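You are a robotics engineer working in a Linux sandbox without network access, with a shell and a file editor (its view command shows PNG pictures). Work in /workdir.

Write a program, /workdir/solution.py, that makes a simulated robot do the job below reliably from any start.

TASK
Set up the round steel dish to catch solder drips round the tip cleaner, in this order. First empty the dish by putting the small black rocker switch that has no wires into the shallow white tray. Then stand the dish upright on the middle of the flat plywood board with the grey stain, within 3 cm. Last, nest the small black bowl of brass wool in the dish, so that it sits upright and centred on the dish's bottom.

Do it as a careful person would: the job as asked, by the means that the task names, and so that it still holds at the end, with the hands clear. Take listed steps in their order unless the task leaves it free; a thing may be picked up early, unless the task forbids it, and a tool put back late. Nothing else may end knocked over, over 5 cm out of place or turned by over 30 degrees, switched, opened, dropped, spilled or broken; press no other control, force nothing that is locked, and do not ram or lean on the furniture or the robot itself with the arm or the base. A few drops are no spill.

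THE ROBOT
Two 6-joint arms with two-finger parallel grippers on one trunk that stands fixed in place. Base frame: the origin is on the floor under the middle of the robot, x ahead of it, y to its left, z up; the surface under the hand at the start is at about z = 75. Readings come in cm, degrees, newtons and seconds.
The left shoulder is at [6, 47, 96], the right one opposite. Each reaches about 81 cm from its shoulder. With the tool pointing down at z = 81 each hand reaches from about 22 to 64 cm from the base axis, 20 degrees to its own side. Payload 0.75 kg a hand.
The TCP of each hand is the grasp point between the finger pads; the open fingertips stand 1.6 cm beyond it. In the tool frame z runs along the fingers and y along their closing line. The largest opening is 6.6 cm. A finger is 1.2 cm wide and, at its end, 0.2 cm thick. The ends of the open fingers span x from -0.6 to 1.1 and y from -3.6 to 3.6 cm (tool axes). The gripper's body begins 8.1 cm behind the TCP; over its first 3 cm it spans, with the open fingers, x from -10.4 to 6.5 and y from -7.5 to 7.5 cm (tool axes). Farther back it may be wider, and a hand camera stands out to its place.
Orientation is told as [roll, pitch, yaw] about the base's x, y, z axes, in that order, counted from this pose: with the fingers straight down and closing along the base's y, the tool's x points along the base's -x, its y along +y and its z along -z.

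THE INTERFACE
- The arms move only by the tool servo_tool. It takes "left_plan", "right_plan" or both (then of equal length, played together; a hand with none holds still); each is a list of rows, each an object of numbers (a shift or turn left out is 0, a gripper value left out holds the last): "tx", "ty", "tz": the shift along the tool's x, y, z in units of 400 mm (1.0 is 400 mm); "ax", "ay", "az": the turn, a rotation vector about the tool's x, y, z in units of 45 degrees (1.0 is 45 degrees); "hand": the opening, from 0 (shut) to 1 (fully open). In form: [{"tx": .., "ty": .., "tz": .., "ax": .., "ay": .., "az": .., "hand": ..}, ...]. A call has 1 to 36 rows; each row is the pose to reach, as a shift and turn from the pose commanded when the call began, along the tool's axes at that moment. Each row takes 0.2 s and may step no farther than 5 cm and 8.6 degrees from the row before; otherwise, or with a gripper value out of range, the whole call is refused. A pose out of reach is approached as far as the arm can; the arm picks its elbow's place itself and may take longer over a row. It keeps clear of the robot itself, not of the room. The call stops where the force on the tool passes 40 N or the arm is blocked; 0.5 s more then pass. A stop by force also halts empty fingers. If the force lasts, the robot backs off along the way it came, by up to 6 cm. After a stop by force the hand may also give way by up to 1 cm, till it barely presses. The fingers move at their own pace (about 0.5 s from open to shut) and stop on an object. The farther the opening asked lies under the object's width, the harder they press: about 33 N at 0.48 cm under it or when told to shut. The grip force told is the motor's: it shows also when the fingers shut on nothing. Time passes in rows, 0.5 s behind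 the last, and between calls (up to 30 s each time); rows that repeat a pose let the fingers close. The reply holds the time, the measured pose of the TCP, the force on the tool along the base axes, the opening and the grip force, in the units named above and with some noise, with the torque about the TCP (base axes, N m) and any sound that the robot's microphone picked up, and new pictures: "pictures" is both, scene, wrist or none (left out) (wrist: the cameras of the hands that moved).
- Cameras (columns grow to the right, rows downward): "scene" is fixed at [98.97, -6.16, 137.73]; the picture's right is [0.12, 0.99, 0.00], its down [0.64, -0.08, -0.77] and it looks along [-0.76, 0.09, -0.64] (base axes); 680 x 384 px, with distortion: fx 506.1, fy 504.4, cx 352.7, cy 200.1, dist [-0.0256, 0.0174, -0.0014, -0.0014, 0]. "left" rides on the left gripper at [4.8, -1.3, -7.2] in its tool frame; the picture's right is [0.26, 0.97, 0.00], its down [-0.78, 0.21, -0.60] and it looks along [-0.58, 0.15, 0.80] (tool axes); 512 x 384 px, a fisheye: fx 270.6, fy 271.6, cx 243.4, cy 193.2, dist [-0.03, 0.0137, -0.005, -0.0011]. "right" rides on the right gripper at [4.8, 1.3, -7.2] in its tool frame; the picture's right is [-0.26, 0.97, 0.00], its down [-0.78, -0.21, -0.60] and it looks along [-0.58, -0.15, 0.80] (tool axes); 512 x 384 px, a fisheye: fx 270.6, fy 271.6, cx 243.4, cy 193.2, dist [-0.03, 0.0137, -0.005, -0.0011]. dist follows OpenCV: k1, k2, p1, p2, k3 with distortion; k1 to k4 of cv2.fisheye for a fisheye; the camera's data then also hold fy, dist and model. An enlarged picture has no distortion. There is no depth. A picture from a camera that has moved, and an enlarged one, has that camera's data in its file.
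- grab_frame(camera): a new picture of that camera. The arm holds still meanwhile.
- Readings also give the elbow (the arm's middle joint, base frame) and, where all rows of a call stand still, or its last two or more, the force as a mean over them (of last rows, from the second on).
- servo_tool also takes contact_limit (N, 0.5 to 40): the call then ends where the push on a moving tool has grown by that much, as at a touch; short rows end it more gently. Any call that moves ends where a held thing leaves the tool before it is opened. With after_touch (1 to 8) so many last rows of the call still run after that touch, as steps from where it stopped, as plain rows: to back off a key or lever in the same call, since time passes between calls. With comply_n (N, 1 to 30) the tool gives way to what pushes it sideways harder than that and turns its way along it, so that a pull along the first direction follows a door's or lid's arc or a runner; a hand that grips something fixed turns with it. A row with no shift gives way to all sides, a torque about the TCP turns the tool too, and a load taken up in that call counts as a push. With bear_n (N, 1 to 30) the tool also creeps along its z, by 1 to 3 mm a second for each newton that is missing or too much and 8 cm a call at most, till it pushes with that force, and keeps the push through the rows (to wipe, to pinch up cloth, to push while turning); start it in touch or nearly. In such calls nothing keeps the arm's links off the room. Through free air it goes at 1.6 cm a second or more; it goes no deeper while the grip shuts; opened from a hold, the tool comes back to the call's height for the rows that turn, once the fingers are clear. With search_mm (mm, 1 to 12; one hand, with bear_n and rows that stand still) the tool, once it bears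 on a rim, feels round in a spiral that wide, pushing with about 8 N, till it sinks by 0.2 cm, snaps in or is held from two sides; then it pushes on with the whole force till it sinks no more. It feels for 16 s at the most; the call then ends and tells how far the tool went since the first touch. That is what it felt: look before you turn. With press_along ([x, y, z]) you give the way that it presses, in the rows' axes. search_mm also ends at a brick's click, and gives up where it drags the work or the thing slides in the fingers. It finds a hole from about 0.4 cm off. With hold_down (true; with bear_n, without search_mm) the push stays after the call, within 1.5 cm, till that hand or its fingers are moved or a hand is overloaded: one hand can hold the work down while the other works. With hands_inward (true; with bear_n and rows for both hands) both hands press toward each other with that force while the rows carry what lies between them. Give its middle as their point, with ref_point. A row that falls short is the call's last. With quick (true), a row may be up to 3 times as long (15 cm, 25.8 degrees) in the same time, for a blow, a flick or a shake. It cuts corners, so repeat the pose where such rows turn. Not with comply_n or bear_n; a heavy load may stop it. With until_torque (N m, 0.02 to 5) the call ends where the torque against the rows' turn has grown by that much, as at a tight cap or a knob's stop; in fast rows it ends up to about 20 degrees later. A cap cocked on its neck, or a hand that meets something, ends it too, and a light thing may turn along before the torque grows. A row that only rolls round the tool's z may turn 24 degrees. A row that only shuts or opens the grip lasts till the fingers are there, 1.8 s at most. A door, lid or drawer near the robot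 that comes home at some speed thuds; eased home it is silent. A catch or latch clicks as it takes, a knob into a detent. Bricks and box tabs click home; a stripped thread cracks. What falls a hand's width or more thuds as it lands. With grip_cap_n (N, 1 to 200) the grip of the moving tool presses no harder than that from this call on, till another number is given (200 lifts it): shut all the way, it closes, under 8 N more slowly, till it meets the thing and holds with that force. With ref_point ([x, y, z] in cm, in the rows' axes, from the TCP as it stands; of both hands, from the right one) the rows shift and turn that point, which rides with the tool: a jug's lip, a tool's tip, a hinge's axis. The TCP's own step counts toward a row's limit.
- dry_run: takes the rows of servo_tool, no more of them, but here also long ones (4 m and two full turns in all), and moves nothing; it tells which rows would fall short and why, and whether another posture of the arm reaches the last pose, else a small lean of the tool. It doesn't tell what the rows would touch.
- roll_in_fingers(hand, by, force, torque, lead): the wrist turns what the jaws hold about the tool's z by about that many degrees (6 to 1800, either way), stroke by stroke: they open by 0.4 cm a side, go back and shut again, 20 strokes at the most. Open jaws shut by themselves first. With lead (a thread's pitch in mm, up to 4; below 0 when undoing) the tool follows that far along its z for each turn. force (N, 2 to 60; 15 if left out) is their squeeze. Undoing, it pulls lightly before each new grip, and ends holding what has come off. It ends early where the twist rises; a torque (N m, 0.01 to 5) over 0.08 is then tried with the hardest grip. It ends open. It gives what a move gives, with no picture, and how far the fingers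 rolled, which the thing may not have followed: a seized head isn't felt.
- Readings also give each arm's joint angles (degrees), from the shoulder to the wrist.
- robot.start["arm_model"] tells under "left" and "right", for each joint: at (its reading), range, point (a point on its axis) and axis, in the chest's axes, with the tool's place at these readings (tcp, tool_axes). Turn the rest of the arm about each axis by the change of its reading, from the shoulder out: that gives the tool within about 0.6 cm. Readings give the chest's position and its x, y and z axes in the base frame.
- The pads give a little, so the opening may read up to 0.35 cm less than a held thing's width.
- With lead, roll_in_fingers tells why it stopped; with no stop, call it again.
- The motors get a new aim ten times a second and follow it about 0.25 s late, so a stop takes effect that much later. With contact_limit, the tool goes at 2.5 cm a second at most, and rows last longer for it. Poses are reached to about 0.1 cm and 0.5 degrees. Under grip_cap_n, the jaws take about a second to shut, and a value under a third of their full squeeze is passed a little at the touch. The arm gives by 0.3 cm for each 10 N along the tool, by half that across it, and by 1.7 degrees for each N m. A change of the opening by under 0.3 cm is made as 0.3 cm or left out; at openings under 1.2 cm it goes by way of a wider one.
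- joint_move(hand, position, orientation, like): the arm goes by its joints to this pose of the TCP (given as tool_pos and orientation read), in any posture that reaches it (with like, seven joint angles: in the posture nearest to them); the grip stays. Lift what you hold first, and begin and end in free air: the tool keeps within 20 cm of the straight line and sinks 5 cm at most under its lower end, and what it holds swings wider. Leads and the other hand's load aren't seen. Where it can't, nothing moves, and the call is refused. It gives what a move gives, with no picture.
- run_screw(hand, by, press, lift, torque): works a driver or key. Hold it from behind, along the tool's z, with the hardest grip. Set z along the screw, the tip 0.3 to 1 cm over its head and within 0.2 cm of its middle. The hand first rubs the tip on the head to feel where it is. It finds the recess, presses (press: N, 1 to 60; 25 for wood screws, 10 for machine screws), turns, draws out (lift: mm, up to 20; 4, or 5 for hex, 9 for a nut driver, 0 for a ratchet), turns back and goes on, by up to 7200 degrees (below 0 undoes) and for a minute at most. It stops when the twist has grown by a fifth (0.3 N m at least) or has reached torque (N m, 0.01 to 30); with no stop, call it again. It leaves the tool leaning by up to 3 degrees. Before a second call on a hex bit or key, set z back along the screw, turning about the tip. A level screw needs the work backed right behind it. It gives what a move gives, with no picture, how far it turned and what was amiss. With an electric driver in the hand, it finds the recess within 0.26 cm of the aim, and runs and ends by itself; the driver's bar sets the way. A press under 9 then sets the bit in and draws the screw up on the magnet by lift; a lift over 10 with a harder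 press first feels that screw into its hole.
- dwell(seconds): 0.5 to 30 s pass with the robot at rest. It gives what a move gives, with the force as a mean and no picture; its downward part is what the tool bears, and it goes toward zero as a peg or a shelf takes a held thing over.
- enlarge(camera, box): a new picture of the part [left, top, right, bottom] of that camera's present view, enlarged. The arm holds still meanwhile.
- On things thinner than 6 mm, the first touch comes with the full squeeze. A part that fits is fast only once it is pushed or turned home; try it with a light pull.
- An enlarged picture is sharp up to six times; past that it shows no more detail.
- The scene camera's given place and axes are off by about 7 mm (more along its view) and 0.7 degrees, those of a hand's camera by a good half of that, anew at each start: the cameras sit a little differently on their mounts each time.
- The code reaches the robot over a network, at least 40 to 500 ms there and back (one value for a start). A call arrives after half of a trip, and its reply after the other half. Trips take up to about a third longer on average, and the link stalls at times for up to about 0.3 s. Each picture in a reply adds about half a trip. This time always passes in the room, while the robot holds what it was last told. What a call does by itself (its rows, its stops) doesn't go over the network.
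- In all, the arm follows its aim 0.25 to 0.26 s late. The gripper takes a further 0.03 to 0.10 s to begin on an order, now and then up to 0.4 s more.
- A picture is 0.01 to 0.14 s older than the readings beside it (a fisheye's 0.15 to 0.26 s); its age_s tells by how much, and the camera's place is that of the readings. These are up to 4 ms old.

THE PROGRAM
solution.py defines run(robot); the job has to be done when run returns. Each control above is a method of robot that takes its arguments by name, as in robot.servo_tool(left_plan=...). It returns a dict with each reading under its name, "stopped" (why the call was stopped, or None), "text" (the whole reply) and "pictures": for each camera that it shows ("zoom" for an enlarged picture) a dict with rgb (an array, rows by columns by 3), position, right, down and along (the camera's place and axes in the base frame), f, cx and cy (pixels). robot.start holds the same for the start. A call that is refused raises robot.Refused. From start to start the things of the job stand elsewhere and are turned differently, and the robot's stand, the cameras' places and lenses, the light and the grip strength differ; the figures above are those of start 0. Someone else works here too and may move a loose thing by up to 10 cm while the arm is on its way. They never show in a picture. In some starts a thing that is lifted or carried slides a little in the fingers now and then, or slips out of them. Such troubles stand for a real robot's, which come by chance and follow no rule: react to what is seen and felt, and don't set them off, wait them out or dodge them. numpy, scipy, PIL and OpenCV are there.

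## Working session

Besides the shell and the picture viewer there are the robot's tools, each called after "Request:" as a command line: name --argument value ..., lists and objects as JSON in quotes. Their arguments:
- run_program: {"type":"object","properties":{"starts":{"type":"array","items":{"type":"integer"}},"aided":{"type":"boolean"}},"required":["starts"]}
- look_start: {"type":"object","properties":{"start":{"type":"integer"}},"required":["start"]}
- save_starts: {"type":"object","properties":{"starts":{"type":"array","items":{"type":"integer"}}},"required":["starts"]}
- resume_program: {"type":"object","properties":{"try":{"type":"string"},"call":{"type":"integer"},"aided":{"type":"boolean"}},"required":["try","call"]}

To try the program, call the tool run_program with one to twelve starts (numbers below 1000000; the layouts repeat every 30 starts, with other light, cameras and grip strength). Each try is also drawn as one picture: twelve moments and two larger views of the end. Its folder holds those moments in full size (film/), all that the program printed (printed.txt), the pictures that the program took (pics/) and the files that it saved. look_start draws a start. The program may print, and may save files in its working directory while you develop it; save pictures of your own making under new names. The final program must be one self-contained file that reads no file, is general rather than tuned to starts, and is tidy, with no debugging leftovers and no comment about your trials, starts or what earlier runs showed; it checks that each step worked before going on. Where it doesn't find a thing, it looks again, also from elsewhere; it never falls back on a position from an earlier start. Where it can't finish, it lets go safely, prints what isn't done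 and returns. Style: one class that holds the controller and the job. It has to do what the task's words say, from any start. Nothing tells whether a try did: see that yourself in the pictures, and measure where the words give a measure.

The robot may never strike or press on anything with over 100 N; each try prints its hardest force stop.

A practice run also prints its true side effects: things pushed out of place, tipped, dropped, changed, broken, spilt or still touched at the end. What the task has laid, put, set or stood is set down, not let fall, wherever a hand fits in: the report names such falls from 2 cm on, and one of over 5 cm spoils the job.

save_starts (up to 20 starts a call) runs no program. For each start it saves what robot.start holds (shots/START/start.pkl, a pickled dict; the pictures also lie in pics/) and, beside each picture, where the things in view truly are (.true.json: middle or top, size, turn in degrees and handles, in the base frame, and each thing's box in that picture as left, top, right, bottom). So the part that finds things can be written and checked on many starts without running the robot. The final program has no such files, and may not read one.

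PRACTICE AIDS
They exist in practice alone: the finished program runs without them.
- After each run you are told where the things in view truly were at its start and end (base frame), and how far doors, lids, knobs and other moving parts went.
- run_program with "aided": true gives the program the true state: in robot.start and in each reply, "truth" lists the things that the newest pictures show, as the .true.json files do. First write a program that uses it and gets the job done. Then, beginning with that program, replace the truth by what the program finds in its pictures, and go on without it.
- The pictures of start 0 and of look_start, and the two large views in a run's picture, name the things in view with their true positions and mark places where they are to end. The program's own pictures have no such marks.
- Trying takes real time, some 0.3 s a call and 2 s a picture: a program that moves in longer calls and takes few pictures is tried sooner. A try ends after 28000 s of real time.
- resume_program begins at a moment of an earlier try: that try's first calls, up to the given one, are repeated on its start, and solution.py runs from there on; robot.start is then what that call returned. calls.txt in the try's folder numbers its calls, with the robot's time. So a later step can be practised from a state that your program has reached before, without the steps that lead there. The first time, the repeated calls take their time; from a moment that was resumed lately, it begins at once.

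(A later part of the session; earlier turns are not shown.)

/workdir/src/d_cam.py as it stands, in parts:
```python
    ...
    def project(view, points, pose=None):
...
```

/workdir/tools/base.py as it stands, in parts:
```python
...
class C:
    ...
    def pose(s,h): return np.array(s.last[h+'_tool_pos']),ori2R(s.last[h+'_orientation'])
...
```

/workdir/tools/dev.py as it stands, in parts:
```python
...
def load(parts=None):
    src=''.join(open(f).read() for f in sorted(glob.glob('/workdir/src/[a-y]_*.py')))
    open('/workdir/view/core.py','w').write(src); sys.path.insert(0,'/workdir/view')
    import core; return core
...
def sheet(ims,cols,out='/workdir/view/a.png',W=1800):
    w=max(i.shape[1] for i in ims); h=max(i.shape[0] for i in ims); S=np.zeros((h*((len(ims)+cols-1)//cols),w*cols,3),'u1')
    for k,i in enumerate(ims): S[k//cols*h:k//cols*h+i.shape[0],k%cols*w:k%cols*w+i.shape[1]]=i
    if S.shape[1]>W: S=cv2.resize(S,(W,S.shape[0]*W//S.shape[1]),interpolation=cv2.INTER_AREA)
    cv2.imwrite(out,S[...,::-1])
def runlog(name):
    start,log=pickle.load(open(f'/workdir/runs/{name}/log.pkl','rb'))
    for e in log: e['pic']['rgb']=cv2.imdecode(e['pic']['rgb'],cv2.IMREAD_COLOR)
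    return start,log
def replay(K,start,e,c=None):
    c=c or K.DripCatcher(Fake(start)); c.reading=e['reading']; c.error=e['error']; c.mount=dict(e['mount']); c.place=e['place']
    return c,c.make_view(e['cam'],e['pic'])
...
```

```bash
cd /workdir && cut -c1-230 runs/012_start0/printed.txt
```

```text
  [1|-1] grip left 6.6 200 -> 6.61 0.1
  [2|-1] move left [ 26.  30. 102.] lean 0 err [ 0.13 -0.12  0.11 -0.31 -0.52  0.15] q [ 40. -18. 116.  -0.  81.   0.] F [10.0, -9.4, 3.5] w 6.61
  [3|-1] grip right 6.6 200 -> 6.61 0.0
  [4|-1] move right [ 26. -30. 102.] lean 0 err [ 0.18 -0.03  0.08  0.18 -0.37  0.08] q [ 40. -18. 116.  -0.  81.  -0.] F [10.0, 9.0, 2.5] w 6.61
  [6|0] move left [41.86  5.76 92.18] lean 8 err [ 0.04  0.16 -0.14  0.64  0.43 -0.2 ] q [49. 36. 63. -0. 74. -0.] F [-9.9, 12.4, -1.1] w 6.61
  [8|1] move left [24.45  5.71 94.34] lean 28 err [ 0.09 -0.21 -0.28  0.14 -0.05  0.25] q [ 66.   6. 110.  -0.  36.  36.] F [7.7, -14.0, -1.4] w 6.61
  [10|2] move left [48.45 11.03 92.34] lean 11 err [-0.27  0.15  0.26 -0.29  0.43 -0.04] q [ 40.  35.  64.   0.  70. -35.] F [-17.2, 13.1, -3.6] w 6.61
  [12|3] move left [38.24 19.68 94.34] lean 28 err [ 0.25 -0.02 -0.09  0.   -0.27 -0.24] q [ 40.   1. 117.   0.  34.  -0.] F [13.5, -8.8, -1.0] w 6.61
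  [14|4] move left [44.6  -0.71 94.34] lean 28 err [-0.15  0.25 -0.05  0.34  0.24  0.1 ] q [51. 36. 64. -0. 53. 20.] F [-12.9, 16.6, -3.3] w 6.61
  [16|5] move left [ 26.  30. 102.] lean 0 err [ 0.11 -0.33  0.32 -1.08 -0.66  0.25] q [ 40. -18. 116.   0.  81.   0.] F [9.5, -9.6, 2.8] w 6.61
  [17|5] move right [ 25.37 -18.17  93.17] lean 20 err [-0.03 -0.03 -0.13 -0.64  0.09  0.03] q [ 56.  -8. 127.  -1.  42.   0.] F [1.3, -0.4, 7.1] w 6.61
  [19|6] move right [ 49.59 -15.58  92.08] lean 5 err [-0.12  0.   -0.24  0.32  0.79 -0.14] q [36. 36. 64.  1. 76. 35.] F [-17.9, -11.8, -2.6] w 6.61
  [21|7] move right [ 38.84 -10.45  94.34] lean 28 err [ 0.08 -0.02 -0.04 -0.32 -0.11 -0.3 ] q [ 48.  13. 101.  -1.  39. -34.] F [11.7, 12.6, -1.6] w 6.61
  [23|8] move right [45.99 -2.5  93.6 ] lean 23 err [-0.03  0.01  0.17  0.16 -0.02  0.41] q [48. 36. 64.  0. 58. -1.] F [-14.8, -16.6, -2.9] w 6.61
  [25|9] move right [ 28.48 -13.54  92.03] lean 3 err [ 0.17  0.06 -0.15 -0.13 -0.09 -0.26] q [ 56.  12. 102.  -0.  63.  20.] F [9.2, 13.7, -4.1] w 6.61
  [26|10] calib {'left': array([ 0.26,  0.08, -0.16, -1.87,  1.66, -1.38]), 'right': array([ 0.91,  0.09, -0.31, -1.1 , -0.24,  0.96]), 'scene': array([-0.75, -0.37, -0.06,  0.26, -0.01,  1.14])} n 26 med 0.82 4.0s
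  [26|10]    board off [-0.11  0.24  0.  ] true tilt 0
  [26|10]    dish off [-0.36  0.44  0.05] true tilt 0
  [26|10]    bowl off [-0.04  0.43  0.  ] true tilt 0
  [26|10]    tray off [-0.41  0.37  0.  ] true tilt 0
  [27|10] move right [ 26. -30. 102.] lean 0 err [-0.11 -0.03  0.21  0.8  -0.3  -0.31] q [ 39. -18. 117.   2.  82.  -1.] F [8.3, 8.0, 0.9] w 6.61
  [28|11] see scene tray True 0.75/1.00 [33.73 22.07 75.  ] tilt 0 off [-0.87  0.37  0.  ] true tilt 0
  [29|12] see scene switch True 0.97/1.00 [52.53  5.49 75.4 ] tilt 0 off [-0.47  0.49  0.05] true tilt 0
  [29|12] PLAN switch left lean 16 strain 0.0 gap 0.99 0.2s
  [30|12] move left [50.45  7.04 87.33] lean 16 err [ 0.02  0.16 -0.06  0.79  0.79 -0.19] q [42. 44. 58. -0. 61.  8.] F [-17.8, 16.8, -0.5] w 6.61
  [31|13] see left dish True 1.00/0.93 [52.75  5.45 74.95] tilt 0 off [-0.25  0.45 -0.  ] true tilt 0
  [31|13] see left switch True 1.00/1.00 [52.91  5.36 75.4 ] tilt 0 off [-0.09  0.36  0.05] true tilt 0
  [32|13] grip left 3.2 200 -> 3.19 0.1
  [33|13] move left [51.94  6.06 81.99] lean 16 err [-0.2  -0.04 -0.03  0.35  0.35 -0.05] q [42. 52. 55. -0. 56.  9.] F [-18.8, 14.6, 3.6] w 3.19
  [35|13] trim True 2 err [ 0.01  0.05 -0.16  0.48  0.02  0.13] q [42. 52. 54. -1. 56.  9.] F [5.8, -6.6, 3.6] w 3.19
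  [36|14] see left dish True 1.00/0.71 [52.78  5.45 74.98] tilt 0 off [-0.22  0.45  0.03] true tilt 0
  [36|14] see left switch True 1.00/1.00 [52.97  5.35 75.41] tilt 0 off [-0.03  0.35  0.06] true tilt 0
  [37|14] move left [52.45  5.73 80.1 ] lean 16 err [-0.07  0.09  0.07  0.31  0.14  0.14] q [42. 55. 52. -0. 56.  9.] F [-18.4, 16.2, 4.3] w 3.19
  [37|14] trim True 0 err [-0.07  0.09  0.07  0.31  0.14  0.14] q [42. 55. 52. -0. 56.  9.] F [-18.4, 16.2, 4.3] w 3.19
  [38|15] see left dish True 1.00/0.64 [52.79  5.44 75.02] tilt 0 off [-0.21  0.44  0.07] true tilt 0
  [38|15] see left switch True 0.82/1.00 [52.96  5.35 75.42] tilt 0 off [-0.04  0.35  0.07] true tilt 0
  [39|15] move left [53.    5.32 77.74] lean 16 err [ 0.12 -0.07  0.1  -0.11 -0.29  0.08] q [42. 59. 49. -0. 54.  8.] F [-19.9, 17.2, 3.8] w 3.19
  [40|15] trim True 1 err [ 0.05  0.03 -0.    0.04  0.1  -0.04] q [42. 59. 49. -0. 55.  8.] F [-21.3, 17.9, 3.4] w 3.19
  [41|16] see left dish True 0.98/0.57 [52.79  5.42 74.98] tilt 0 off [-0.21  0.42  0.03] true tilt 0
  [41|16] see left switch True 0.62/0.90 0.63/0.90 0.60/0.94 0.50/1.00 0.64/0.93 0.73/0.86 0.79/0.92 0.75/0.89 0.48/0.88 0.54/1.00 [54.22  5.58 76.71] tilt 73 off [0.13 0.45 0.55] true tilt 0
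  [42|16] grip left 0 12 -> 1.94 9.9
  [43|16] move left [53.05  5.36 82.54] lean 16 err [-0.04  0.01 -0.23  0.04  0.33  0.12] q [42. 56. 46.  0. 61.  8.] F [0.8, -1.0, -8.5] w 1.94
  [44|16] carry True [53.05  5.36 77.72] err [ 0.03  0.01  4.73  0.17  0.03 -0.39] q [42. 56. 46.  0. 61.  8.] F [11.7, -11.2, -6.1] w 1.94
  [45|17] hold switch  slid [0. 0. 0. 0. 0. 0.] tilt 0.3 off [0.01 0.46 0.04] true tilt 1
  [45|17] see left tray None 0.00/0.00
  [46|18] see scene tray True 0.75/0.50 [33.85 22.1  75.  ] tilt 0 off [-0.75  0.4   0.  ] true tilt 0
  [47|18] carry True [34.13 22.01 77.76] err [ 0.1  -0.13  2.45 -0.55 -0.31  0.19] q [ 38.  16. 126.  17.  21. -33.] F [10.1, -9.3, -7.2] w 1.94
  [48|19] hold switch  slid [0. 0. 0. 0. 0. 0.] tilt 0.6 off [-0.1   0.23  0.  ] true tilt 1
  [48|19] see left tray True 0.97/0.54 [34.25 22.01 75.01] tilt 0 off [-0.35  0.31  0.01] true tilt 0
  [48|19] trim True 0 err [ 0.05 -0.07  0.   -0.55 -0.31  0.19] q [ 38.  16. 126.  17.  21. -33.] F [10.1, -9.3, -7.2] w 1.94
  [49|19] move left [34.18 21.95 78.67] lean 16 err [-0.08  0.12 -0.1   0.16  0.36 -0.08] q [ 38.  19. 126.  18.  20. -35.] F [-6.7, 3.6, 5.7] w 1.94
  [56|19] touch True 8 err [ 0.21 -0.19 -0.43 -0.59 -0.49 -0.02] q [ 38.  21. 126.  22.  16. -38.] F [-3.5, 2.5, 4.9] w 1.86
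  [57|19] grip left 4.0 200 -> 3.95 0.2
  [58|19] move left [33.07 24.02 86.  ] lean 17 err [-0.24  0.15 -0.26  0.81  0.57 -0.11] q [ 37.   4. 129.  13.  32. -31.] F [6.7, -6.2, -8.2] w 3.95
  [59|19] grip left 6.6 200 -> 6.54 0.1
   ## truth switch [34.4, 21.7, 79.0] -> [33.9, 21.5, 76.5] tilt 0
   ## truth tray [34.6, 21.7, 75.8] -> [33.9, 21.5, 75.8] tilt 0
  [60|20] see left tray True 0.77/0.84 [33.45 21.95 75.02] tilt 0 off [-0.45  0.45  0.02] true tilt 0
  [60|20] see left switch True 1.00/1.00 [33.63 21.75 75.41] tilt 0 off [-0.27  0.25  0.06] true tilt 0
  [60|20] DONE switch [ 0.18 -0.2   0.39]
  [61|21] see scene board True 0.96/1.00 [ 30.73 -10.85  75.  ] tilt 0 off [-0.07  0.25 -0.  ] true tilt 0
  [62|22] see scene dish True 0.82/1.00 [52.67  5.45 74.98] tilt 0 off [-0.33  0.45  0.03] true tilt 0
  [62|22] PLAN dish left lean 12 strain 0.1 gap 4.89 0.3s
  [63|22] move left [45.6   4.44 88.37] lean 12 err [ 0.19  0.27  0.32 -0.15  0.07  0.24] q [ 49.  45.  55.  -6.  70. -26.] F [-15.8, 19.4, -1.8] w 6.54
  [64|23] see left dish True 1.00/0.94 [52.75  5.53 75.01] tilt 0 off [-0.25  0.53  0.06] true tilt 0
  [65|23] grip left 2.6 200 -> 2.55 0.0
  [66|23] move left [46.66  4.38 83.01] lean 12 err [-0.03 -0.14 -0.04 -0.01 -0.05 -0.23] q [ 49.  50.  55.  -6.  64. -26.] F [-7.5, 7.4, 3.4] w 2.55
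  [67|23] trim True 1 err [-0.02 -0.02 -0.26  0.45  0.15 -0.13] q [ 49.  51.  55.  -7.  64. -26.] F [-12.3, 13.6, 1.4] w 2.55
  [68|24] see left dish True 1.00/0.76 [52.77  5.53 75.01] tilt 0 off [-0.23  0.53  0.06] true tilt 0
  [69|24] move left [47.08  4.33 81.06] lean 12 err [ 0.15 -0.24  0.41 -0.46 -0.36  0.25] q [ 48.  52.  54.  -7.  62. -25.] F [-3.1, 3.0, 5.0] w 2.55
  [73|24] trim True 4 err [ 0.05 -0.09 -0.03 -0.26  0.11 -0.01] q [ 48.  53.  55.  -6.  62. -26.] F [-15.6, 17.8, 2.7] w 2.55
  [74|25] see left dish True 0.98/0.75 [52.79  5.5  75.  ] tilt 0 off [-0.21  0.5   0.05] true tilt 0
  [75|25] move left [47.6   4.22 78.61] lean 12 err [ 0.15 -0.35  0.32 -0.62 -0.56 -0.1 ] q [ 48.  56.  53.  -7.  60. -26.] F [-4.0, 3.6, 4.3] w 2.55
  [78|25] trim True 3 err [ 0.01  0.07  0.16 -0.05  0.07  0.26] q [ 48.  55.  54.  -7.  61. -26.] F [1.9, -2.6, -7.5] w 2.55
  [79|26] see left dish True 1.00/0.72 [52.82  5.5  75.03] tilt 0 off [-0.18  0.5   0.08] true tilt 0
  [80|26] grip left 0 200 -> 0.34 33.0
  [81|26] move left [47.78  4.21 81.15] lean 12 err [-0.25  0.2  -1.07  0.81  0.98  0.19] q [ 48.  54.  53.  -6.  63. -26.] F [0.2, -0.7, -9.2] w 0.3
  [82|26] carry True [47.78  4.21 79.33] err [ 0.18 -0.1   2.   -0.12 -0.34 -0.09] q [ 48.  53.  53.  -7.  63. -26.] F [17.9, -20.0, -5.7] w 0.3
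  [83|27] hold dish 0.91/0.60 slid [ 0.43 -0.74  0.41  6.23 -0.74 -0.58] tilt 5.7 off [-0.18  0.51  0.01] true tilt 6
  [83|27] see left board None 0.62/0.25 0.62/0.25 0.62/0.25
  [84|28] see scene board True 1.00/0.62 [ 30.73 -10.82  75.  ] tilt 0 off [-0.07  0.28 -0.  ] true tilt 0
  [85|28] move left [47.91  4.08 82.12] lean 13 err [ 0.05  0.11 -0.2   0.17  0.15  0.17] q [ 48.  53.  52.  -7.  64. -26.] F [3.9, -5.2, -9.2] w 0.3
  [86|28] carry True [ 25.53 -10.36  80.56] err [ 0.17  0.11  1.4   0.21 -0.51  0.39] q [ 76.  54.  51. -14.  64. -20.] F [-5.4, 20.7, 3.2] w 0.3
  [87|29] hold dish 0.84/0.60 slid [-0.04 -0.07 -0.04  0.56 -0.04 -0.04] tilt 0.3 off [0.02 0.38 0.11] true tilt 1
  [87|29] see left board None 0.22/0.16
  [88|30] see scene board True 0.98/0.82 [ 30.73 -10.84  75.  ] tilt 0 off [-0.07  0.26 -0.  ] true tilt 0
  [90|30] trim True 2 err [-0.06  0.03 -0.07  0.42  0.22  0.28] q [ 76.  54.  50. -14.  64. -20.] F [-6.0, 27.5, 0.9] w 0.3
  [91|30] move left [ 25.57 -10.34  81.39] lean 18 err [-0.09 -0.08 -0.04 -0.1   0.14 -0.15] q [ 76.  54.  52. -14.  62. -20.] F [1.7, -7.3, 3.8] w 0.3
  [97|30] touch True 7 err [-0.05 -0.35  0.14 -0.86 -0.09 -0.56] q [ 76.  55.  52. -14.  61. -20.] F [-0.9, 3.0, 4.8] w 0.3
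  [98|30] grip left 3.4000000000000004 200 -> 3.42 0.0
  [99|30] move left [23.95 -9.87 86.  ] lean 18 err [-0.01  0.08 -0.16  0.18 -0.    0.13] q [ 77.  48.  55. -14.  65. -19.] F [7.2, -26.6, -4.7] w 3.42
  [100|30] grip left 6.6 200 -> 6.61 0.0
   ## truth dish [30.8, -11.1, 80.2] -> [30.7, -11.6, 78.8] tilt 0
  [101|31] see left board True 0.71/0.62 [ 30.83 -10.91  75.  ] tilt 0 off [0.03 0.19 0.  ] true tilt 0
  [101|31] see left dish True 0.91/0.89 [ 30.65 -11.25  76.88] tilt 0 off [-0.05  0.35  0.13] true tilt 0
  [101|31] DONE dish [-0.18 -0.34  1.88]
  [102|32] see scene dish None 0.65/1.00 0.11/1.00 0.29/1.00 0.11/1.00 0.29/1.00
  [103|32] move left [ 26.  30. 102.] lean 0 err [-0.02 -0.05  0.03 -0.54 -0.16 -0.24] q [ 40. -18. 116.   2.  80.   1.] F [8.8, -9.2, 1.2] w 6.61
  [104|33] see scene dish None 0.67/1.00 0.10/1.00 0.21/1.00 0.10/1.00 0.21/1.00
  [105|33] move right [ 27.86 -15.3   92.03] lean 3 err [ 0.11 -0.29 -0.53 -1.24  0.41  0.36] q [ 54.   9. 107.   1.  62.  -1.] F [-8.0, -10.3, 1.1] w 6.61
  [106|34] see right dish True 0.95/0.85 [ 30.49 -11.44  76.82] tilt 0 off [-0.21  0.16  0.07] true tilt 0
  [107|35] see scene bowl True 0.93/1.00 [ 53.43 -13.33  75.  ] tilt 0 off [-0.07  0.47  0.  ] true tilt 0
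  [107|35] PLAN bowl right lean 4 strain 0.0 gap 7.78 0.5s
  [108|35] move right [ 53.06 -13.67  87.93] lean 4 err [-0.31  0.43  0.33  0.84  0.14  0.  ] q [35. 48. 48.  2. 80. -3.] F [1.8, 2.1, 4.2] w 6.61
  [109|36] see right bowl True 0.85/1.00 [ 53.43 -13.32  75.26] tilt 0 off [-0.07  0.48  0.26] true tilt 0
  [110|36] grip right 6.6 200 -> 6.61 0.2
  [111|36] move right [ 53.34 -13.39  82.71] lean 4 err [ 0.35 -0.06  0.09  0.28 -0.41  0.  ] q [34. 53. 50.  1. 73. -3.] F [3.6, 3.0, 5.4] w 6.61
  [117|36] trim True 6 err [ 0.09  0.05  0.2   0.17 -0.26 -0.1 ] q [34. 52. 51.  1. 73. -3.] F [25.2, 16.3, -4.3] w 6.61
  [118|37] see right bowl True 0.76/1.00 [ 53.34 -13.44  75.21] tilt 0 off [-0.16  0.36  0.21] true tilt 0
  [119|37] move right [ 53.37 -13.42  80.66] lean 4 err [-0.12  0.13 -0.21  0.07  0.2   0.33] q [34. 54. 52.  2. 70. -4.] F [-13.6, -9.3, 3.1] w 6.61
  [122|37] trim True 3 err [ 0.02 -0.05  0.02  0.23 -0.31  0.13] q [34. 54. 53.  1. 70. -4.] F [4.1, 3.3, 4.6] w 6.61
  [123|38] see right bowl True 0.72/1.00 [ 53.34 -13.45  75.15] tilt 0 off [-0.16  0.35  0.15] true tilt 0
  [124|38] move right [ 53.5  -13.32  78.1 ] lean 4 err [-0.03 -0.1  -0.31 -0.16  0.66 -0.12] q [34. 57. 51.  2. 69. -4.] F [-18.4, -12.4, 4.4] w 6.61
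  [129|38] trim True 5 err [ 0.06 -0.06 -0.01 -0.03 -0.13  0.17] q [34. 57. 52.  1. 68. -4.] F [12.4, 8.3, -7.8] w 6.61
  [130|39] see right bowl None 0.62/0.85 0.59/0.85 0.58/0.90 0.59/0.85 0.58/0.90
  [131|39] move right [ 53.11 -13.72  86.  ] lean 4 err [-0.08 -0.09 -0.39 -0.39  0.72 -0.06] q [34. 50. 50.  1. 77. -4.] F [1.6, 0.7, -8.0] w 6.61
  [132|40] see scene dish None 0.38/0.28 0.10/0.35 0.35/0.31 0.10/0.35 0.35/0.31
  [133|40] move right [ 26. -30. 102.] lean 0 err [ 0.15 -0.21  0.27  0.4  -0.76 -0.21] q [ 39. -18. 116.   1.  82.  -1.] F [10.5, 6.1, 2.5] w 6.61
  [134|41] see scene dish None 0.65/1.00 0.14/1.00 0.19/1.00 0.14/1.00 0.19/1.00
  [135|41] move right [ 27.7  -15.49  92.03] lean 3 err [-0.27 -0.16 -0.32 -0.62  0.6   0.15] q [ 55.   8. 108.   1.  62.  -1.] F [-5.8, -11.0, 0.8] w 6.61
  [136|42] see right dish True 0.97/0.88 [ 30.49 -11.42  76.78] tilt 0 off [-0.21  0.18  0.03] true tilt 0
  [137|43] see scene bowl True 0.92/1.00 [ 53.54 -13.32  75.15] tilt 0 off [0.04 0.48 0.15] true tilt 0
  [137|43] PLAN bowl right lean 4 strain 0.0 gap 7.83 0.6s
  [138|43] move right [ 52.95 -13.76  88.08] lean 4 err [0.11 0.25 0.05 0.6  0.27 0.1 ] q [34. 49. 48.  2. 80. -4.] F [-23.1, -15.4, -3.0] w 6.61
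  [139|44] see right bowl True 0.88/1.00 [ 53.37 -13.38  75.25] tilt 0 off [-0.13  0.42  0.25] true tilt 0
  [140|44] grip right 6.6 200 -> 6.61 0.0
  [141|44] move right [ 53.28 -13.45  82.7 ] lean 4 err [ 0.1   0.    0.25  0.08 -0.31 -0.34] q [34. 52. 51.  1. 73. -4.] F [-4.1, -2.0, 3.9] w 6.61
  [143|44] trim True 2 err [-0.08  0.02 -0.15 -0.39 -0.05 -0.35] q [35. 52. 51.  1. 73. -4.] F [-4.6, -3.3, 3.0] w 6.61
  [144|45] see right bowl True 0.82/1.00 [ 53.39 -13.41  75.17] tilt 0 off [-0.12  0.39  0.17] true tilt 0
  [145|45] move right [ 53.41 -13.4   80.61] lean 4 err [ 0.17  0.02  0.28  0.14 -0.37 -0.15] q [34. 54. 52.  1. 70. -4.] F [-0.2, -0.5, 4.7] w 6.61
  [148|45] trim True 3 err [0.08 0.04 0.04 0.07 0.49 0.26] q [34. 55. 51.  2. 72. -5.] F [-1.9, -0.3, 2.0] w 6.61
  [149|46] see right bowl True 0.76/1.00 [ 53.37 -13.43  75.16] tilt 0 off [-0.13  0.37  0.16] true tilt 0
  [150|46] move right [ 53.53 -13.31  78.11] lean 4 err [ 0.02 -0.1   0.2  -0.08  0.23 -0.11] q [34. 57. 51.  1. 69. -4.] F [2.7, 0.4, 4.5] w 6.61
  [151|46] trim True 1 err [-0.03  0.   -0.06 -0.02  0.01 -0.1 ] q [34. 57. 52.  1. 68. -4.] F [4.9, 2.2, 4.1] w 6.61
  [152|47] see right bowl True 0.66/0.86 0.63/0.86 0.62/0.92 [ 53.4  -13.43  75.05] tilt 0 off [-0.1   0.37  0.05] true tilt 0
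  [153|47] grip right 0 20 -> 5.97 16.3
  [154|47] move right [ 53.48 -13.32  80.41] lean 4 err [-0.11  0.01 -0.23 -0.28  0.16 -0.06] q [34. 55. 51.  1. 70. -4.] F [10.1, 7.2, -8.8] w 5.97
  [155|47] carry True [ 53.48 -13.32  77.98] err [-0.11  0.    2.37 -0.35  0.24  0.33] q [34. 55. 51.  1. 71. -4.] F [8.1, 6.4, -7.7] w 5.97
  [156|48] hold bowl 0.71/0.78 slid [-0.05  0.06 -0.08 -1.17 -2.72  2.18] tilt 2.7 off [-0.16  0.37  0.04] true tilt 0
  [156|48] see right dish None 0.00/0.00
  [157|49] see scene dish None 0.68/0.43 0.10/0.43 0.40/0.42 0.10/0.43 0.40/0.42
  [158|49] carry True [ 30.57 -11.19  80.09] err [ 0.39 -0.09  4.75  0.16 -0.62 -0.31] q [55. 24. 99. -1. 56. -6.] F [10.5, 13.0, -5.3] w 5.97
  [159|50] hold bowl 0.70/0.75 slid [ 0.    0.03 -0.02  0.71  4.61  0.35] tilt 4.3 off [-0.1   0.22 -0.06] true tilt 3
  [159|50] see right dish True 0.76/0.35 [ 30.48 -11.45  76.7 ] tilt 0 off [-0.22  0.15 -0.05] true tilt 0
  [160|50] trim True 1 err [-0.09  0.01 -0.02 -4.61  2.83 11.84] q [55. 24. 99.  0. 57. -7.] F [7.2, 10.8, -8.3] w 5.97
  [161|50] move right [ 30.51 -11.46  80.9 ] lean 6 err [-0.02 -0.04  0.2   0.09 -0.2  -0.16] q [ 55.  25. 105.  -1.  44.   6.] F [1.8, 2.1, 4.8] w 5.97
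  [168|50] touch True 8 err [ 0.14  0.23  0.1   0.87 -0.67 -0.31] q [ 55.  27. 106.  -1.  41.   6.] F [-0.5, -3.4, 5.6] w 5.97
  [169|50] grip right 6.6 200 -> 6.61 0.1
  [170|50] move right [ 30.11 -11.75  86.  ] lean 7 err [-0.45 -0.38 -0.55 -0.95  0.89  0.39] q [ 55.  19. 106.  -0.  50.   5.] F [-0.6, 2.1, -9.0] w 6.61
  [171|50] grip right 6.6 200 -> 6.61 0.0
   ## truth bowl [31.0, -11.6, 83.4] -> [30.7, -11.5, 78.6] tilt 0
  [172|51] see right board True 0.73/0.59 [ 30.67 -10.83  75.  ] tilt 0 off [-0.13  0.27 -0.  ] true tilt 0
  [172|51] see right dish True 0.95/0.79 [ 30.53 -11.39  76.71] tilt 0 off [-0.17  0.21 -0.04] true tilt 0
  [172|51] see right bowl None 0.51/1.00 0.23/0.61 0.25/0.56 0.21/0.53 0.27/0.56
  [173|52] see scene dish True 0.72/0.90 [ 30.76 -11.35  76.71] tilt 0 off [ 0.06  0.25 -0.04] true tilt 0
  [174|53] see scene bowl None 0.56/1.00 0.50/1.00 0.56/1.00 0.50/1.00 0.56/1.00
  [175|53] move right [ 26. -30. 102.] lean 0 err [ 0.17 -0.12  0.19  0.6   0.08 -0.32] q [ 39. -18. 116.   2.  82.  -2.] F [1.5, 2.4, -8.7] w 6.61
  [176|54] see scene bowl None 0.54/1.00 0.56/1.00 0.51/1.00 0.56/1.00 0.51/1.00
  [177|54] move right [ 27.86 -15.23  92.03] lean 3 err [ 0.24 -0.03  0.11 -0.73 -0.29 -0.02] q [ 55.   9. 106.   0.  63.  -1.] F [-6.6, -12.0, -0.7] w 6.61
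  [178|55] see right bowl None 0.54/1.00 0.49/1.00 0.53/1.00 0.44/0.60 0.49/0.60
  [179|55] move right [ 26. -30. 102.] lean 0 err [-0.12  0.33  0.03  0.88 -0.08  0.1 ] q [ 40. -18. 116.   2.  81.  -1.] F [8.8, 8.8, 2.6] w 6.61
  [180|55] move left [27.77 -4.38 92.37] lean 11 err [0.1  0.25 0.05 0.86 0.07 0.54] q [67. 36. 63.  2. 69.  2.] F [-8.4, 20.7, -2.8] w 6.61
  [181|56] see left bowl None 0.60/1.00 0.58/1.00 0.51/1.00 0.58/1.00 0.51/1.00
  [182|56] move left [ 26.  30. 102.] lean 0 err [ 0.1  -0.23  0.01 -1.12 -0.05 -0.57] q [ 40. -18. 116.   3.  79.   0.] F [8.9, -10.1, 2.2] w 6.61
  [183|57] see scene bowl True 0.57/1.00 0.65/1.00 0.61/1.00 [ 28.92 -11.49  77.11] tilt 0 off [-1.78  0.01 -0.09] true tilt 0
  [183|57] PLAN bowl right lean 0 strain 0.1 gap 0.15 1.1s
  [184|57] move right [ 29.17 -11.49  90.31] lean 0 err [ 0.03 -0.28 -0.21 -0.96  0.21 -0.04] q [56. 18. 96.  1. 67. 57.] F [-7.3, -11.1, 0.8] w 6.61
  [185|58] see right board True 0.62/0.66 0.62/0.66 [ 30.67 -10.79  74.99] tilt 0 off [-0.13  0.31 -0.01] true tilt 0
  [185|58] see right dish True 0.97/0.90 [ 30.51 -11.31  76.74] tilt 0 off [-0.19  0.29 -0.01] true tilt 0
  [185|58] see right bowl False 0.39/1.00 0.43/1.00 0.40/1.00 0.43/1.00 0.40/1.00
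  [186|59] see scene dish None 0.64/1.00
  [187|59] move right [ 26. -30. 102.] lean 0 err [ 0.01  0.19  0.14  0.59 -0.21 -0.21] q [ 40. -18. 116.   2.  82.  -1.] F [7.2, 7.6, -0.3] w 6.61
  [188|60] see scene dish True 0.68/1.00 0.67/1.00 0.68/1.00 [ 30.77 -11.33  76.74] tilt 0 off [ 0.07  0.27 -0.01] true tilt 0
  [189|61] see scene bowl False 0.39/1.00 0.47/1.00 0.54/1.00 0.47/1.00 0.54/1.00
  [190|62] see scene bowl None 0.43/1.00 0.43/1.00 0.51/1.00 0.43/1.00 0.51/1.00
  [191|62] move right [ 26.25 -15.62  92.03] lean 3 err [ 0.19 -0.26 -0.28 -0.82  0.11  0.22] q [ 56.   7. 110.   1.  62.  -1.] F [-5.4, -10.8, 0.3] w 6.61
  [192|63] see right bowl False 0.24/1.00 0.40/1.00 0.46/1.00 0.40/0.69 0.40/0.72
  [193|63] move right [ 26. -30. 102.] lean 0 err [ 0.05  0.13  0.18  0.87 -0.23 -0.11] q [ 39. -18. 116.   2.  82.  -1.] F [5.0, 5.5, -2.8] w 6.61
  [194|63] move left [26.29 -4.78 92.33] lean 10 err [-0.03  0.07 -0.09  1.12 -0.15 -0.12] q [69. 36. 63.  1. 70.  2.] F [-8.2, 21.2, -2.1] w 6.61
  [195|64] see left bowl False 0.36/1.00 0.21/1.00 0.31/0.90 0.21/1.00 0.31/0.90
  [196|64] move left [ 26.  30. 102.] lean 0 err [-0.06 -0.19 -0.02 -1.22  0.13  0.03] q [ 40. -18. 117.   3.  79.   1.] F [10.0, -9.1, 3.0] w 6.61
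  [197|65] see scene bowl True 0.64/1.00 0.65/1.00 0.65/1.00 [ 29.04 -11.47  77.14] tilt 0 off [-1.66  0.03 -0.06] true tilt 0
  [197|65] PLAN bowl right lean 0 strain 0.1 gap 0.12 1.2s
  [198|65] move right [ 29.16 -11.44  90.31] lean 0 err [-0.03 -0.05 -0.21 -0.7   0.02  0.06] q [56. 19. 96.  1. 66. 45.] F [-7.7, -12.9, 0.1] w 6.61
  [199|66] see right board True 0.64/0.64 0.64/0.64 [ 30.65 -10.76  74.98] tilt 0 off [-0.15  0.34 -0.02] true tilt 0
  [199|66] see right dish True 0.98/0.90 [ 30.51 -11.3   76.78] tilt 0 off [-0.19  0.3   0.03] true tilt 0
  [199|66] see right bowl None 0.43/1.00 0.42/1.00 0.46/1.00 0.42/1.00 0.46/1.00
  [200|67] see scene dish None 0.67/1.00
  [201|67] move right [ 26. -30. 102.] lean 0 err [-0.1   0.26  0.02  0.41  0.3  -0.12] q [ 40. -18. 116.   2.  82.  -1.] F [6.2, 6.2, -2.1] w 6.61
  [202|68] see scene dish None 0.68/1.00
  [203|68] move right [ 27.72 -15.36  92.03] lean 3 err [ 0.21 -0.22 -0.1  -0.62 -0.12 -0.06] q [ 54.   8. 107.   1.  62.  -1.] F [-6.6, -11.2, 0.3] w 6.61
  [204|69] see right dish True 0.95/0.86 [ 30.44 -11.39  76.86] tilt 0 off [-0.26  0.21  0.11] true tilt 0
  [205|70] see scene bowl None 0.47/1.00 0.47/1.00 0.56/1.00 0.47/1.00 0.56/1.00
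  [206|70] move right [ 26. -30. 102.] lean 0 err [-0.04  0.27  0.27  0.94 -0.16  0.19] q [ 40. -18. 116.   2.  82.  -1.] F [9.2, 9.3, 1.5] w 6.61
  [207|71] see scene bowl None 0.40/1.00 0.44/1.00 0.53/1.00 0.44/1.00 0.53/1.00
  [208|71] move right [ 26.25 -15.62  92.03] lean 3 err [ 0.06 -0.21 -0.4  -0.9   0.16 -0.08] q [ 56.   7. 110.   1.  61.  -1.] F [-6.6, -11.5, -0.2] w 6.61
  [209|72] see right bowl False 0.33/1.00 0.38/1.00 0.54/1.00 0.44/0.69 0.43/0.71
  [210|72] move right [ 26. -30. 102.] lean 0 err [-0.22  0.08  0.21  0.67  0.    0.08] q [ 40. -18. 116.   2.  82.  -1.] F [3.2, 4.5, -6.2] w 6.61
  [211|72] move left [26.29 -4.78 92.33] lean 10 err [ 0.18  0.24 -0.04  1.08 -0.07  0.46] q [68. 36. 63.  1. 70.  2.] F [-7.3, 20.9, -3.4] w 6.61
  [212|73] see left bowl True 0.51/1.00 0.36/1.00 0.72/1.00 [ 30.55 -11.19  77.24] tilt 6 off [-0.22  0.44  0.03] true tilt 0
  [212|73] PLAN bowl right lean 3 strain 0.1 gap 0.43 1.1s
  [213|73] move left [ 26.  30. 102.] lean 0 err [-0.05 -0.21  0.12 -0.86  0.1  -0.35] q [ 40. -18. 116.   3.  80.   1.] F [10.0, -9.9, 2.1] w 6.61
  [214|73] move right [ 30.04 -11.19  90.2 ] lean 3 err [ 0.23 -0.15 -0.17 -0.87  0.22 -0.18] q [ 55.  18.  97.   0.  63. -39.] F [-7.1, -11.5, 1.7] w 6.61
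  [215|74] see right board True 1.00/0.61 [ 30.65 -10.97  74.99] tilt 0 off [-0.15  0.13 -0.01] true tilt 0
  [215|74] see right dish True 0.92/0.86 [ 30.54 -11.38  76.72] tilt 0 off [-0.16  0.22 -0.03] true tilt 0
  [215|74] see right bowl None 0.60/1.00 0.25/1.00 0.56/1.00 0.25/1.00 0.56/1.00
  [216|75] see scene dish None 0.64/1.00
  [217|75] move right [ 26. -30. 102.] lean 0 err [-0.01  0.17  0.16  0.8  -0.15  0.09] q [ 39. -18. 116.   2.  82.  -1.] F [6.3, 6.9, -1.1] w 6.61
  [218|76] see scene dish True 0.68/1.00 0.69/1.00 0.69/1.00 [ 30.82 -11.33  76.79] tilt 0 off [0.12 0.27 0.04] true tilt 0
  [219|77] see scene bowl False 0.35/1.00 0.44/1.00 0.60/1.00 0.44/1.00 0.60/1.00
  [220|78] see scene bowl False 0.33/1.00 0.47/1.00 0.54/1.00 0.47/1.00 0.54/1.00
  [221|78] move right [ 27.76 -15.25  92.03] lean 3 err [ 0.27 -0.22 -0.26 -0.65  0.01 -0.3 ] q [ 54.   9. 107.   1.  62.  -1.] F [-6.0, -9.2, 1.3] w 6.61
  [222|79] see right bowl None 0.56/1.00 0.47/1.00 0.44/1.00 0.45/0.58 0.46/0.57
  [223|79] move right [ 26. -30. 102.] lean 0 err [-0.27  0.25  0.29  0.73 -0.22  0.18] q [ 40. -18. 116.   2.  82.  -1.] F [9.1, 9.8, 1.9] w 6.61
  [224|79] move left [27.68 -4.4  92.37] lean 11 err [ 0.08  0.2  -0.18  0.91  0.09  0.52] q [67. 36. 63.  1. 69.  2.] F [-8.0, 20.6, -2.1] w 6.61
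  [225|80] see left bowl None 0.67/1.00 0.54/1.00 0.47/1.00 0.28/0.94 0.28/0.93
  [226|80] move left [ 26.  30. 102.] lean 0 err [-0.03 -0.24  0.06 -1.05 -0.13 -0.46] q [ 40. -18. 116.   3.  79.   1.] F [8.5, -10.0, 2.1] w 6.61
  [227|81] see scene bowl True 0.42/1.00 0.65/1.00 0.64/1.00 [ 28.97 -11.48  77.12] tilt 0 off [-1.73  0.02 -0.08] true tilt 0
  [227|81] PLAN bowl right lean 0 strain 0.1 gap 0.15 1.1s
  [228|81] move right [ 29.22 -11.48  90.32] lean 0 err [ 0.15 -0.19 -0.42 -0.7   0.1   0.18] q [56. 19. 96.  1. 66. 55.] F [-7.4, -12.0, -0.2] w 6.61
  [229|82] see right board None 0.59/0.61 0.62/0.61 0.62/0.61
  [229|82] see right dish True 0.97/0.89 [ 30.54 -11.3   76.76] tilt 0 off [-0.16  0.3   0.01] true tilt 0
  [229|82] see right bowl False 0.35/1.00 0.39/1.00 0.36/1.00 0.39/1.00 0.36/1.00
  [230|83] see scene dish None 0.67/1.00
  [231|83] move right [ 26. -30. 102.] lean 0 err [-0.04  0.28  0.4   0.73 -0.22 -0.22] q [ 40. -18. 116.   2.  82.  -1.] F [8.7, 9.1, 2.3] w 6.61
  [232|84] see scene dish True 0.67/1.00 0.67/1.00 0.68/1.00 [ 30.87 -11.27  76.85] tilt 1 off [0.17 0.31 0.09] true tilt 0
  [233|85] see scene bowl None 0.40/1.00 0.44/1.00 0.56/1.00 0.44/1.00 0.56/1.00
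  [234|86] see scene bowl None 0.49/1.00 0.44/1.00 0.53/1.00 0.44/1.00 0.53/1.00
  [235|86] move right [ 26.29 -15.61  92.03] lean 3 err [ 0.09 -0.46 -0.52 -1.07  0.27 -0.23] q [ 56.   7. 110.   1.  61.  -1.] F [-6.2, -10.0, 0.7] w 6.61
  [236|87] see right bowl False 0.24/1.00 0.38/1.00 0.51/1.00 0.40/0.72 0.48/0.72
  [237|87] move right [ 26. -30. 102.] lean 0 err [ 0.04  0.35  0.29  0.95 -0.02  0.19] q [ 39. -18. 116.   2.  82.  -1.] F [3.2, 4.9, -5.6] w 6.61
  [238|87] move left [26.33 -4.77 92.33] lean 10 err [0.09 0.23 0.08 0.92 0.08 0.58] q [68. 36. 63.  2. 70.  2.] F [-7.8, 22.3, -3.0] w 6.61
  [239|88] see left bowl None 0.46/1.00 0.31/1.00 0.26/1.00 0.31/1.00 0.26/1.00
  [240|88] move left [ 26.  30. 102.] lean 0 err [-0.19 -0.3  -0.21 -0.86  0.1  -0.57] q [ 40. -18. 117.   3.  79.   1.] F [9.5, -10.2, 2.4] w 6.61
  [241|89] see scene bowl True 0.67/1.00 0.68/1.00 0.65/1.00 [ 29.03 -11.47  77.16] tilt 0 off [-1.67  0.03 -0.04] true tilt 0
  [241|89] PLAN bowl right lean 0 strain 0.1 gap 0.11 1.1s
  [242|89] move right [ 29.21 -11.42  90.32] lean 0 err [-0.04 -0.4  -0.14 -0.83 -0.02  0.08] q [56. 18. 97.  1. 66. 43.] F [-6.5, -12.3, 0.8] w 6.61
  [243|90] see right board True 0.67/0.64 0.67/0.64 [ 30.66 -10.77  74.98] tilt 0 off [-0.14  0.33 -0.02] true tilt 0
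  [243|90] see right dish True 0.92/0.89 [ 30.52 -11.32  76.77] tilt 0 off [-0.18  0.28  0.02] true tilt 0
  [243|90] see right bowl False 0.39/1.00 0.42/1.00 0.28/1.00 0.42/1.00 0.28/1.00
  [244|91] see scene dish None 0.67/1.00
  [245|91] move right [ 26. -30. 102.] lean 0 err [-0.    0.46  0.12  0.81 -0.15 -0.01] q [ 40. -18. 116.   2.  81.  -1.] F [10.4, 9.8, 1.4] w 6.61
  [246|92] see scene dish None 0.68/1.00
  [247|92] move right [ 27.73 -15.37  92.03] lean 3 err [ 0.15 -0.29 -0.14 -0.84  0.27 -0.23] q [ 54.   8. 107.   1.  62.  -1.] F [-6.7, -10.5, 1.1] w 6.61
  [248|93] see right dish True 0.95/0.85 [ 30.47 -11.33  76.91] tilt 0 off [-0.23  0.27  0.16] true tilt 0
  [249|94] see scene bowl None 0.49/1.00 0.47/1.00 0.54/1.00 0.47/1.00 0.54/1.00
  [250|94] move right [ 26. -30. 102.] lean 0 err [-0.06  0.39 -0.01  0.86 -0.36  0.4 ] q [ 40. -18. 117.   2.  81.  -1.] F [9.4, 8.9, 2.4] w 6.61
  [251|95] see scene bowl None 0.46/1.00 0.46/1.00 0.53/1.00 0.46/1.00 0.53/1.00
  [252|95] move right [ 26.29 -15.61  92.03] lean 3 err [ 0.05 -0.44 -0.08 -0.9   0.16 -0.23] q [ 56.   6. 110.   1.  62.  -1.] F [-6.0, -10.9, 1.0] w 6.61
  [253|96] see right bowl False 0.36/1.00 0.32/1.00 0.58/1.00 0.39/0.71 0.54/0.72
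  [254|96] move right [ 26. -30. 102.] lean 0 err [ 0.07  0.35  0.1   0.94 -0.16 -0.  ] q [ 39. -18. 116.   2.  81.  -1.] F [6.9, 6.4, -2.3] w 6.61
  [255|96] move left [26.33 -4.77 92.33] lean 10 err [ 0.18  0.17  0.07  0.82 -0.18  0.52] q [68. 36. 63.  1. 70.  2.] F [-8.0, 21.9, -3.4] w 6.61
  [256|97] see left bowl None 0.47/1.00 0.25/1.00 0.19/1.00 0.25/1.00 0.19/1.00
  [257|97] move left [ 26.  30. 102.] lean 0 err [ 0.04 -0.15  0.08 -0.96  0.47 -0.45] q [ 40. -18. 116.   3.  80.   0.] F [9.1, -9.2, 1.6] w 6.61
  [258|98] see scene bowl None 0.60/1.00 0.56/1.00 0.62/1.00 0.56/1.00 0.62/1.00
  [259|98] move left [41.86  5.76 92.18] lean 8 err [-0.1   0.25 -0.    0.99  0.37  0.22] q [49. 36. 63.  1. 72.  2.] F [-10.7, 13.0, -1.2] w 6.61
  [260|99] see left bowl False 0.28/0.75 0.61/1.00 0.58/1.00 0.61/1.00 0.58/1.00
  [261|99] move left [ 26.  30. 102.] lean 0 err [ 0.13 -0.34  0.01 -1.05 -0.8  -0.17] q [ 40. -18. 116.   2.  79.   1.] F [9.0, -9.7, 1.9] w 6.61
  [262|99] move right [41.5 -4.4 92.3] lean 10 err [ 0.05 -0.15 -0.09 -0.83  0.24 -0.05] q [49. 36. 63.  1. 72. -1.] F [-13.7, -16.6, -2.3] w 6.61
  [263|100] see right bowl None 0.00/0.00 0.46/1.00 0.43/1.00
Stopped: I can't find the bowl
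  [264|100] move right [ 26. -30. 102.] lean 0 err [-0.01  0.18  0.07  1.   -0.23  0.4 ] q [ 39. -18. 117.   2.  81.  -2.] F [9.0, 9.7, 2.3] w 6.61
switch to tray: done
dish to board: done
bowl to dish: NOT done
TRUE dish-board 0.51 bowl-dish 0.10 switch-tray 0.00 tilts [0, 0, 0] calls 264 pics 101
```

View /workdir/runs/012_start0/film.png

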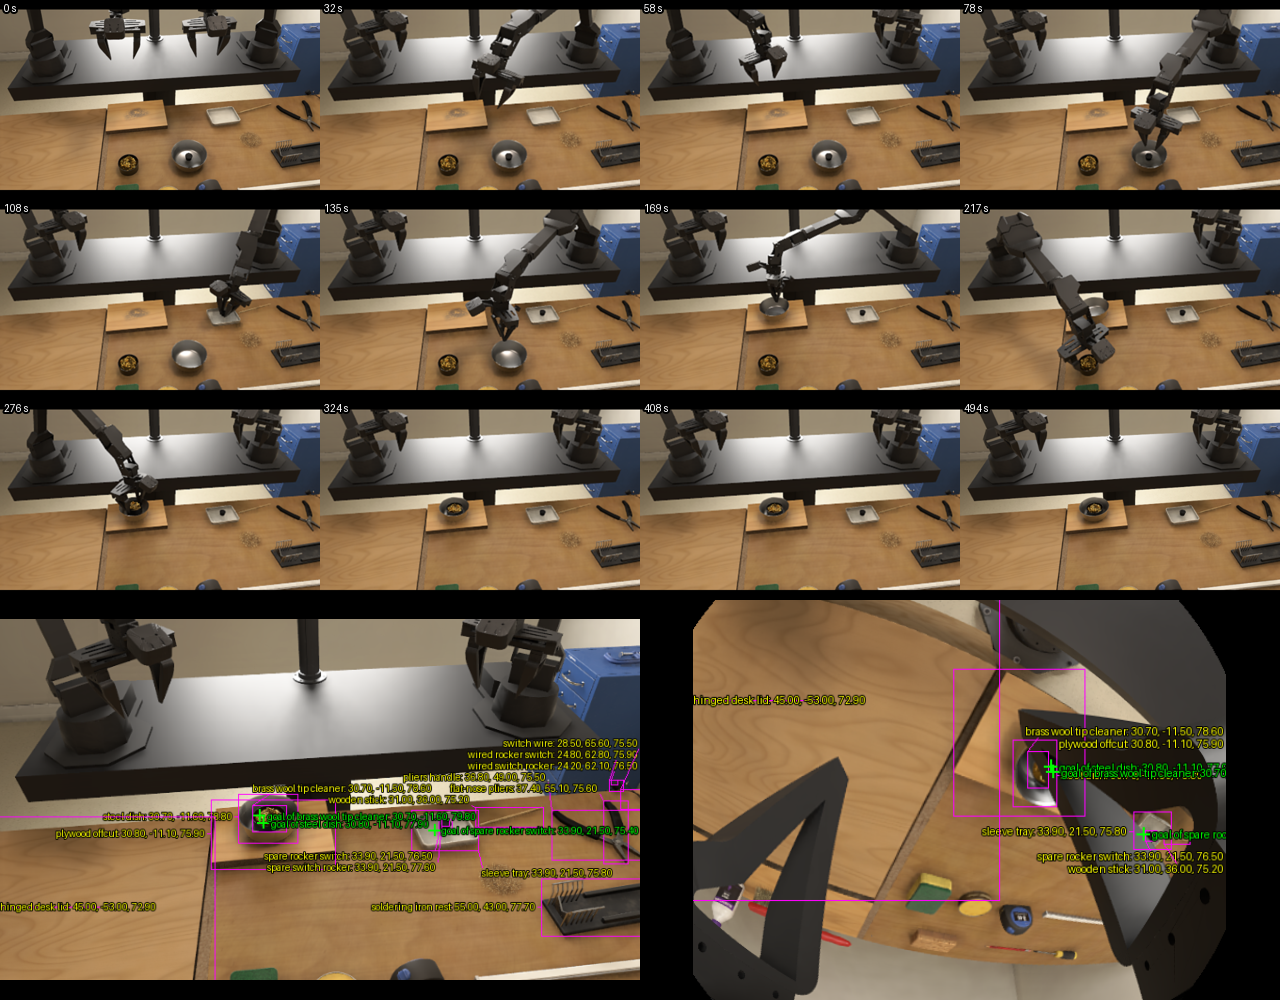

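```bash
cd /workdir/tools && cat > v1.py <<'E'
from dev import *
K=load()
ims=[]
for run,idx in (('012_start0',[36,39,48,50,51,53,55,56]),('012_start1',[55,56,57,58])):
    start,log=runlog(run)
    for i in idx:
        e=log[i]; c,v=replay(K,start,e); t=e['truth'].get('bowl')
        if t is None: continue
        P=np.array(t['centre']); u=c.project(v,P); s=v.focal[0]/np.linalg.norm(P-v.pose[:3,3])*7
        M=np.array([[225/s,0,225-u[0]*225/s],[0,225/s,225-u[1]*225/s]])
        im=cv2.warpAffine(e['pic']['rgb'],M,(450,450),flags=cv2.INTER_CUBIC); cv2.putText(im,f'{run} {i} {e["cam"]}',(5,15),0,.5,(0,255,0)); ims.append(im)
sheet(ims,4)
E
python3 v1.py
```

```text
(no output)
```

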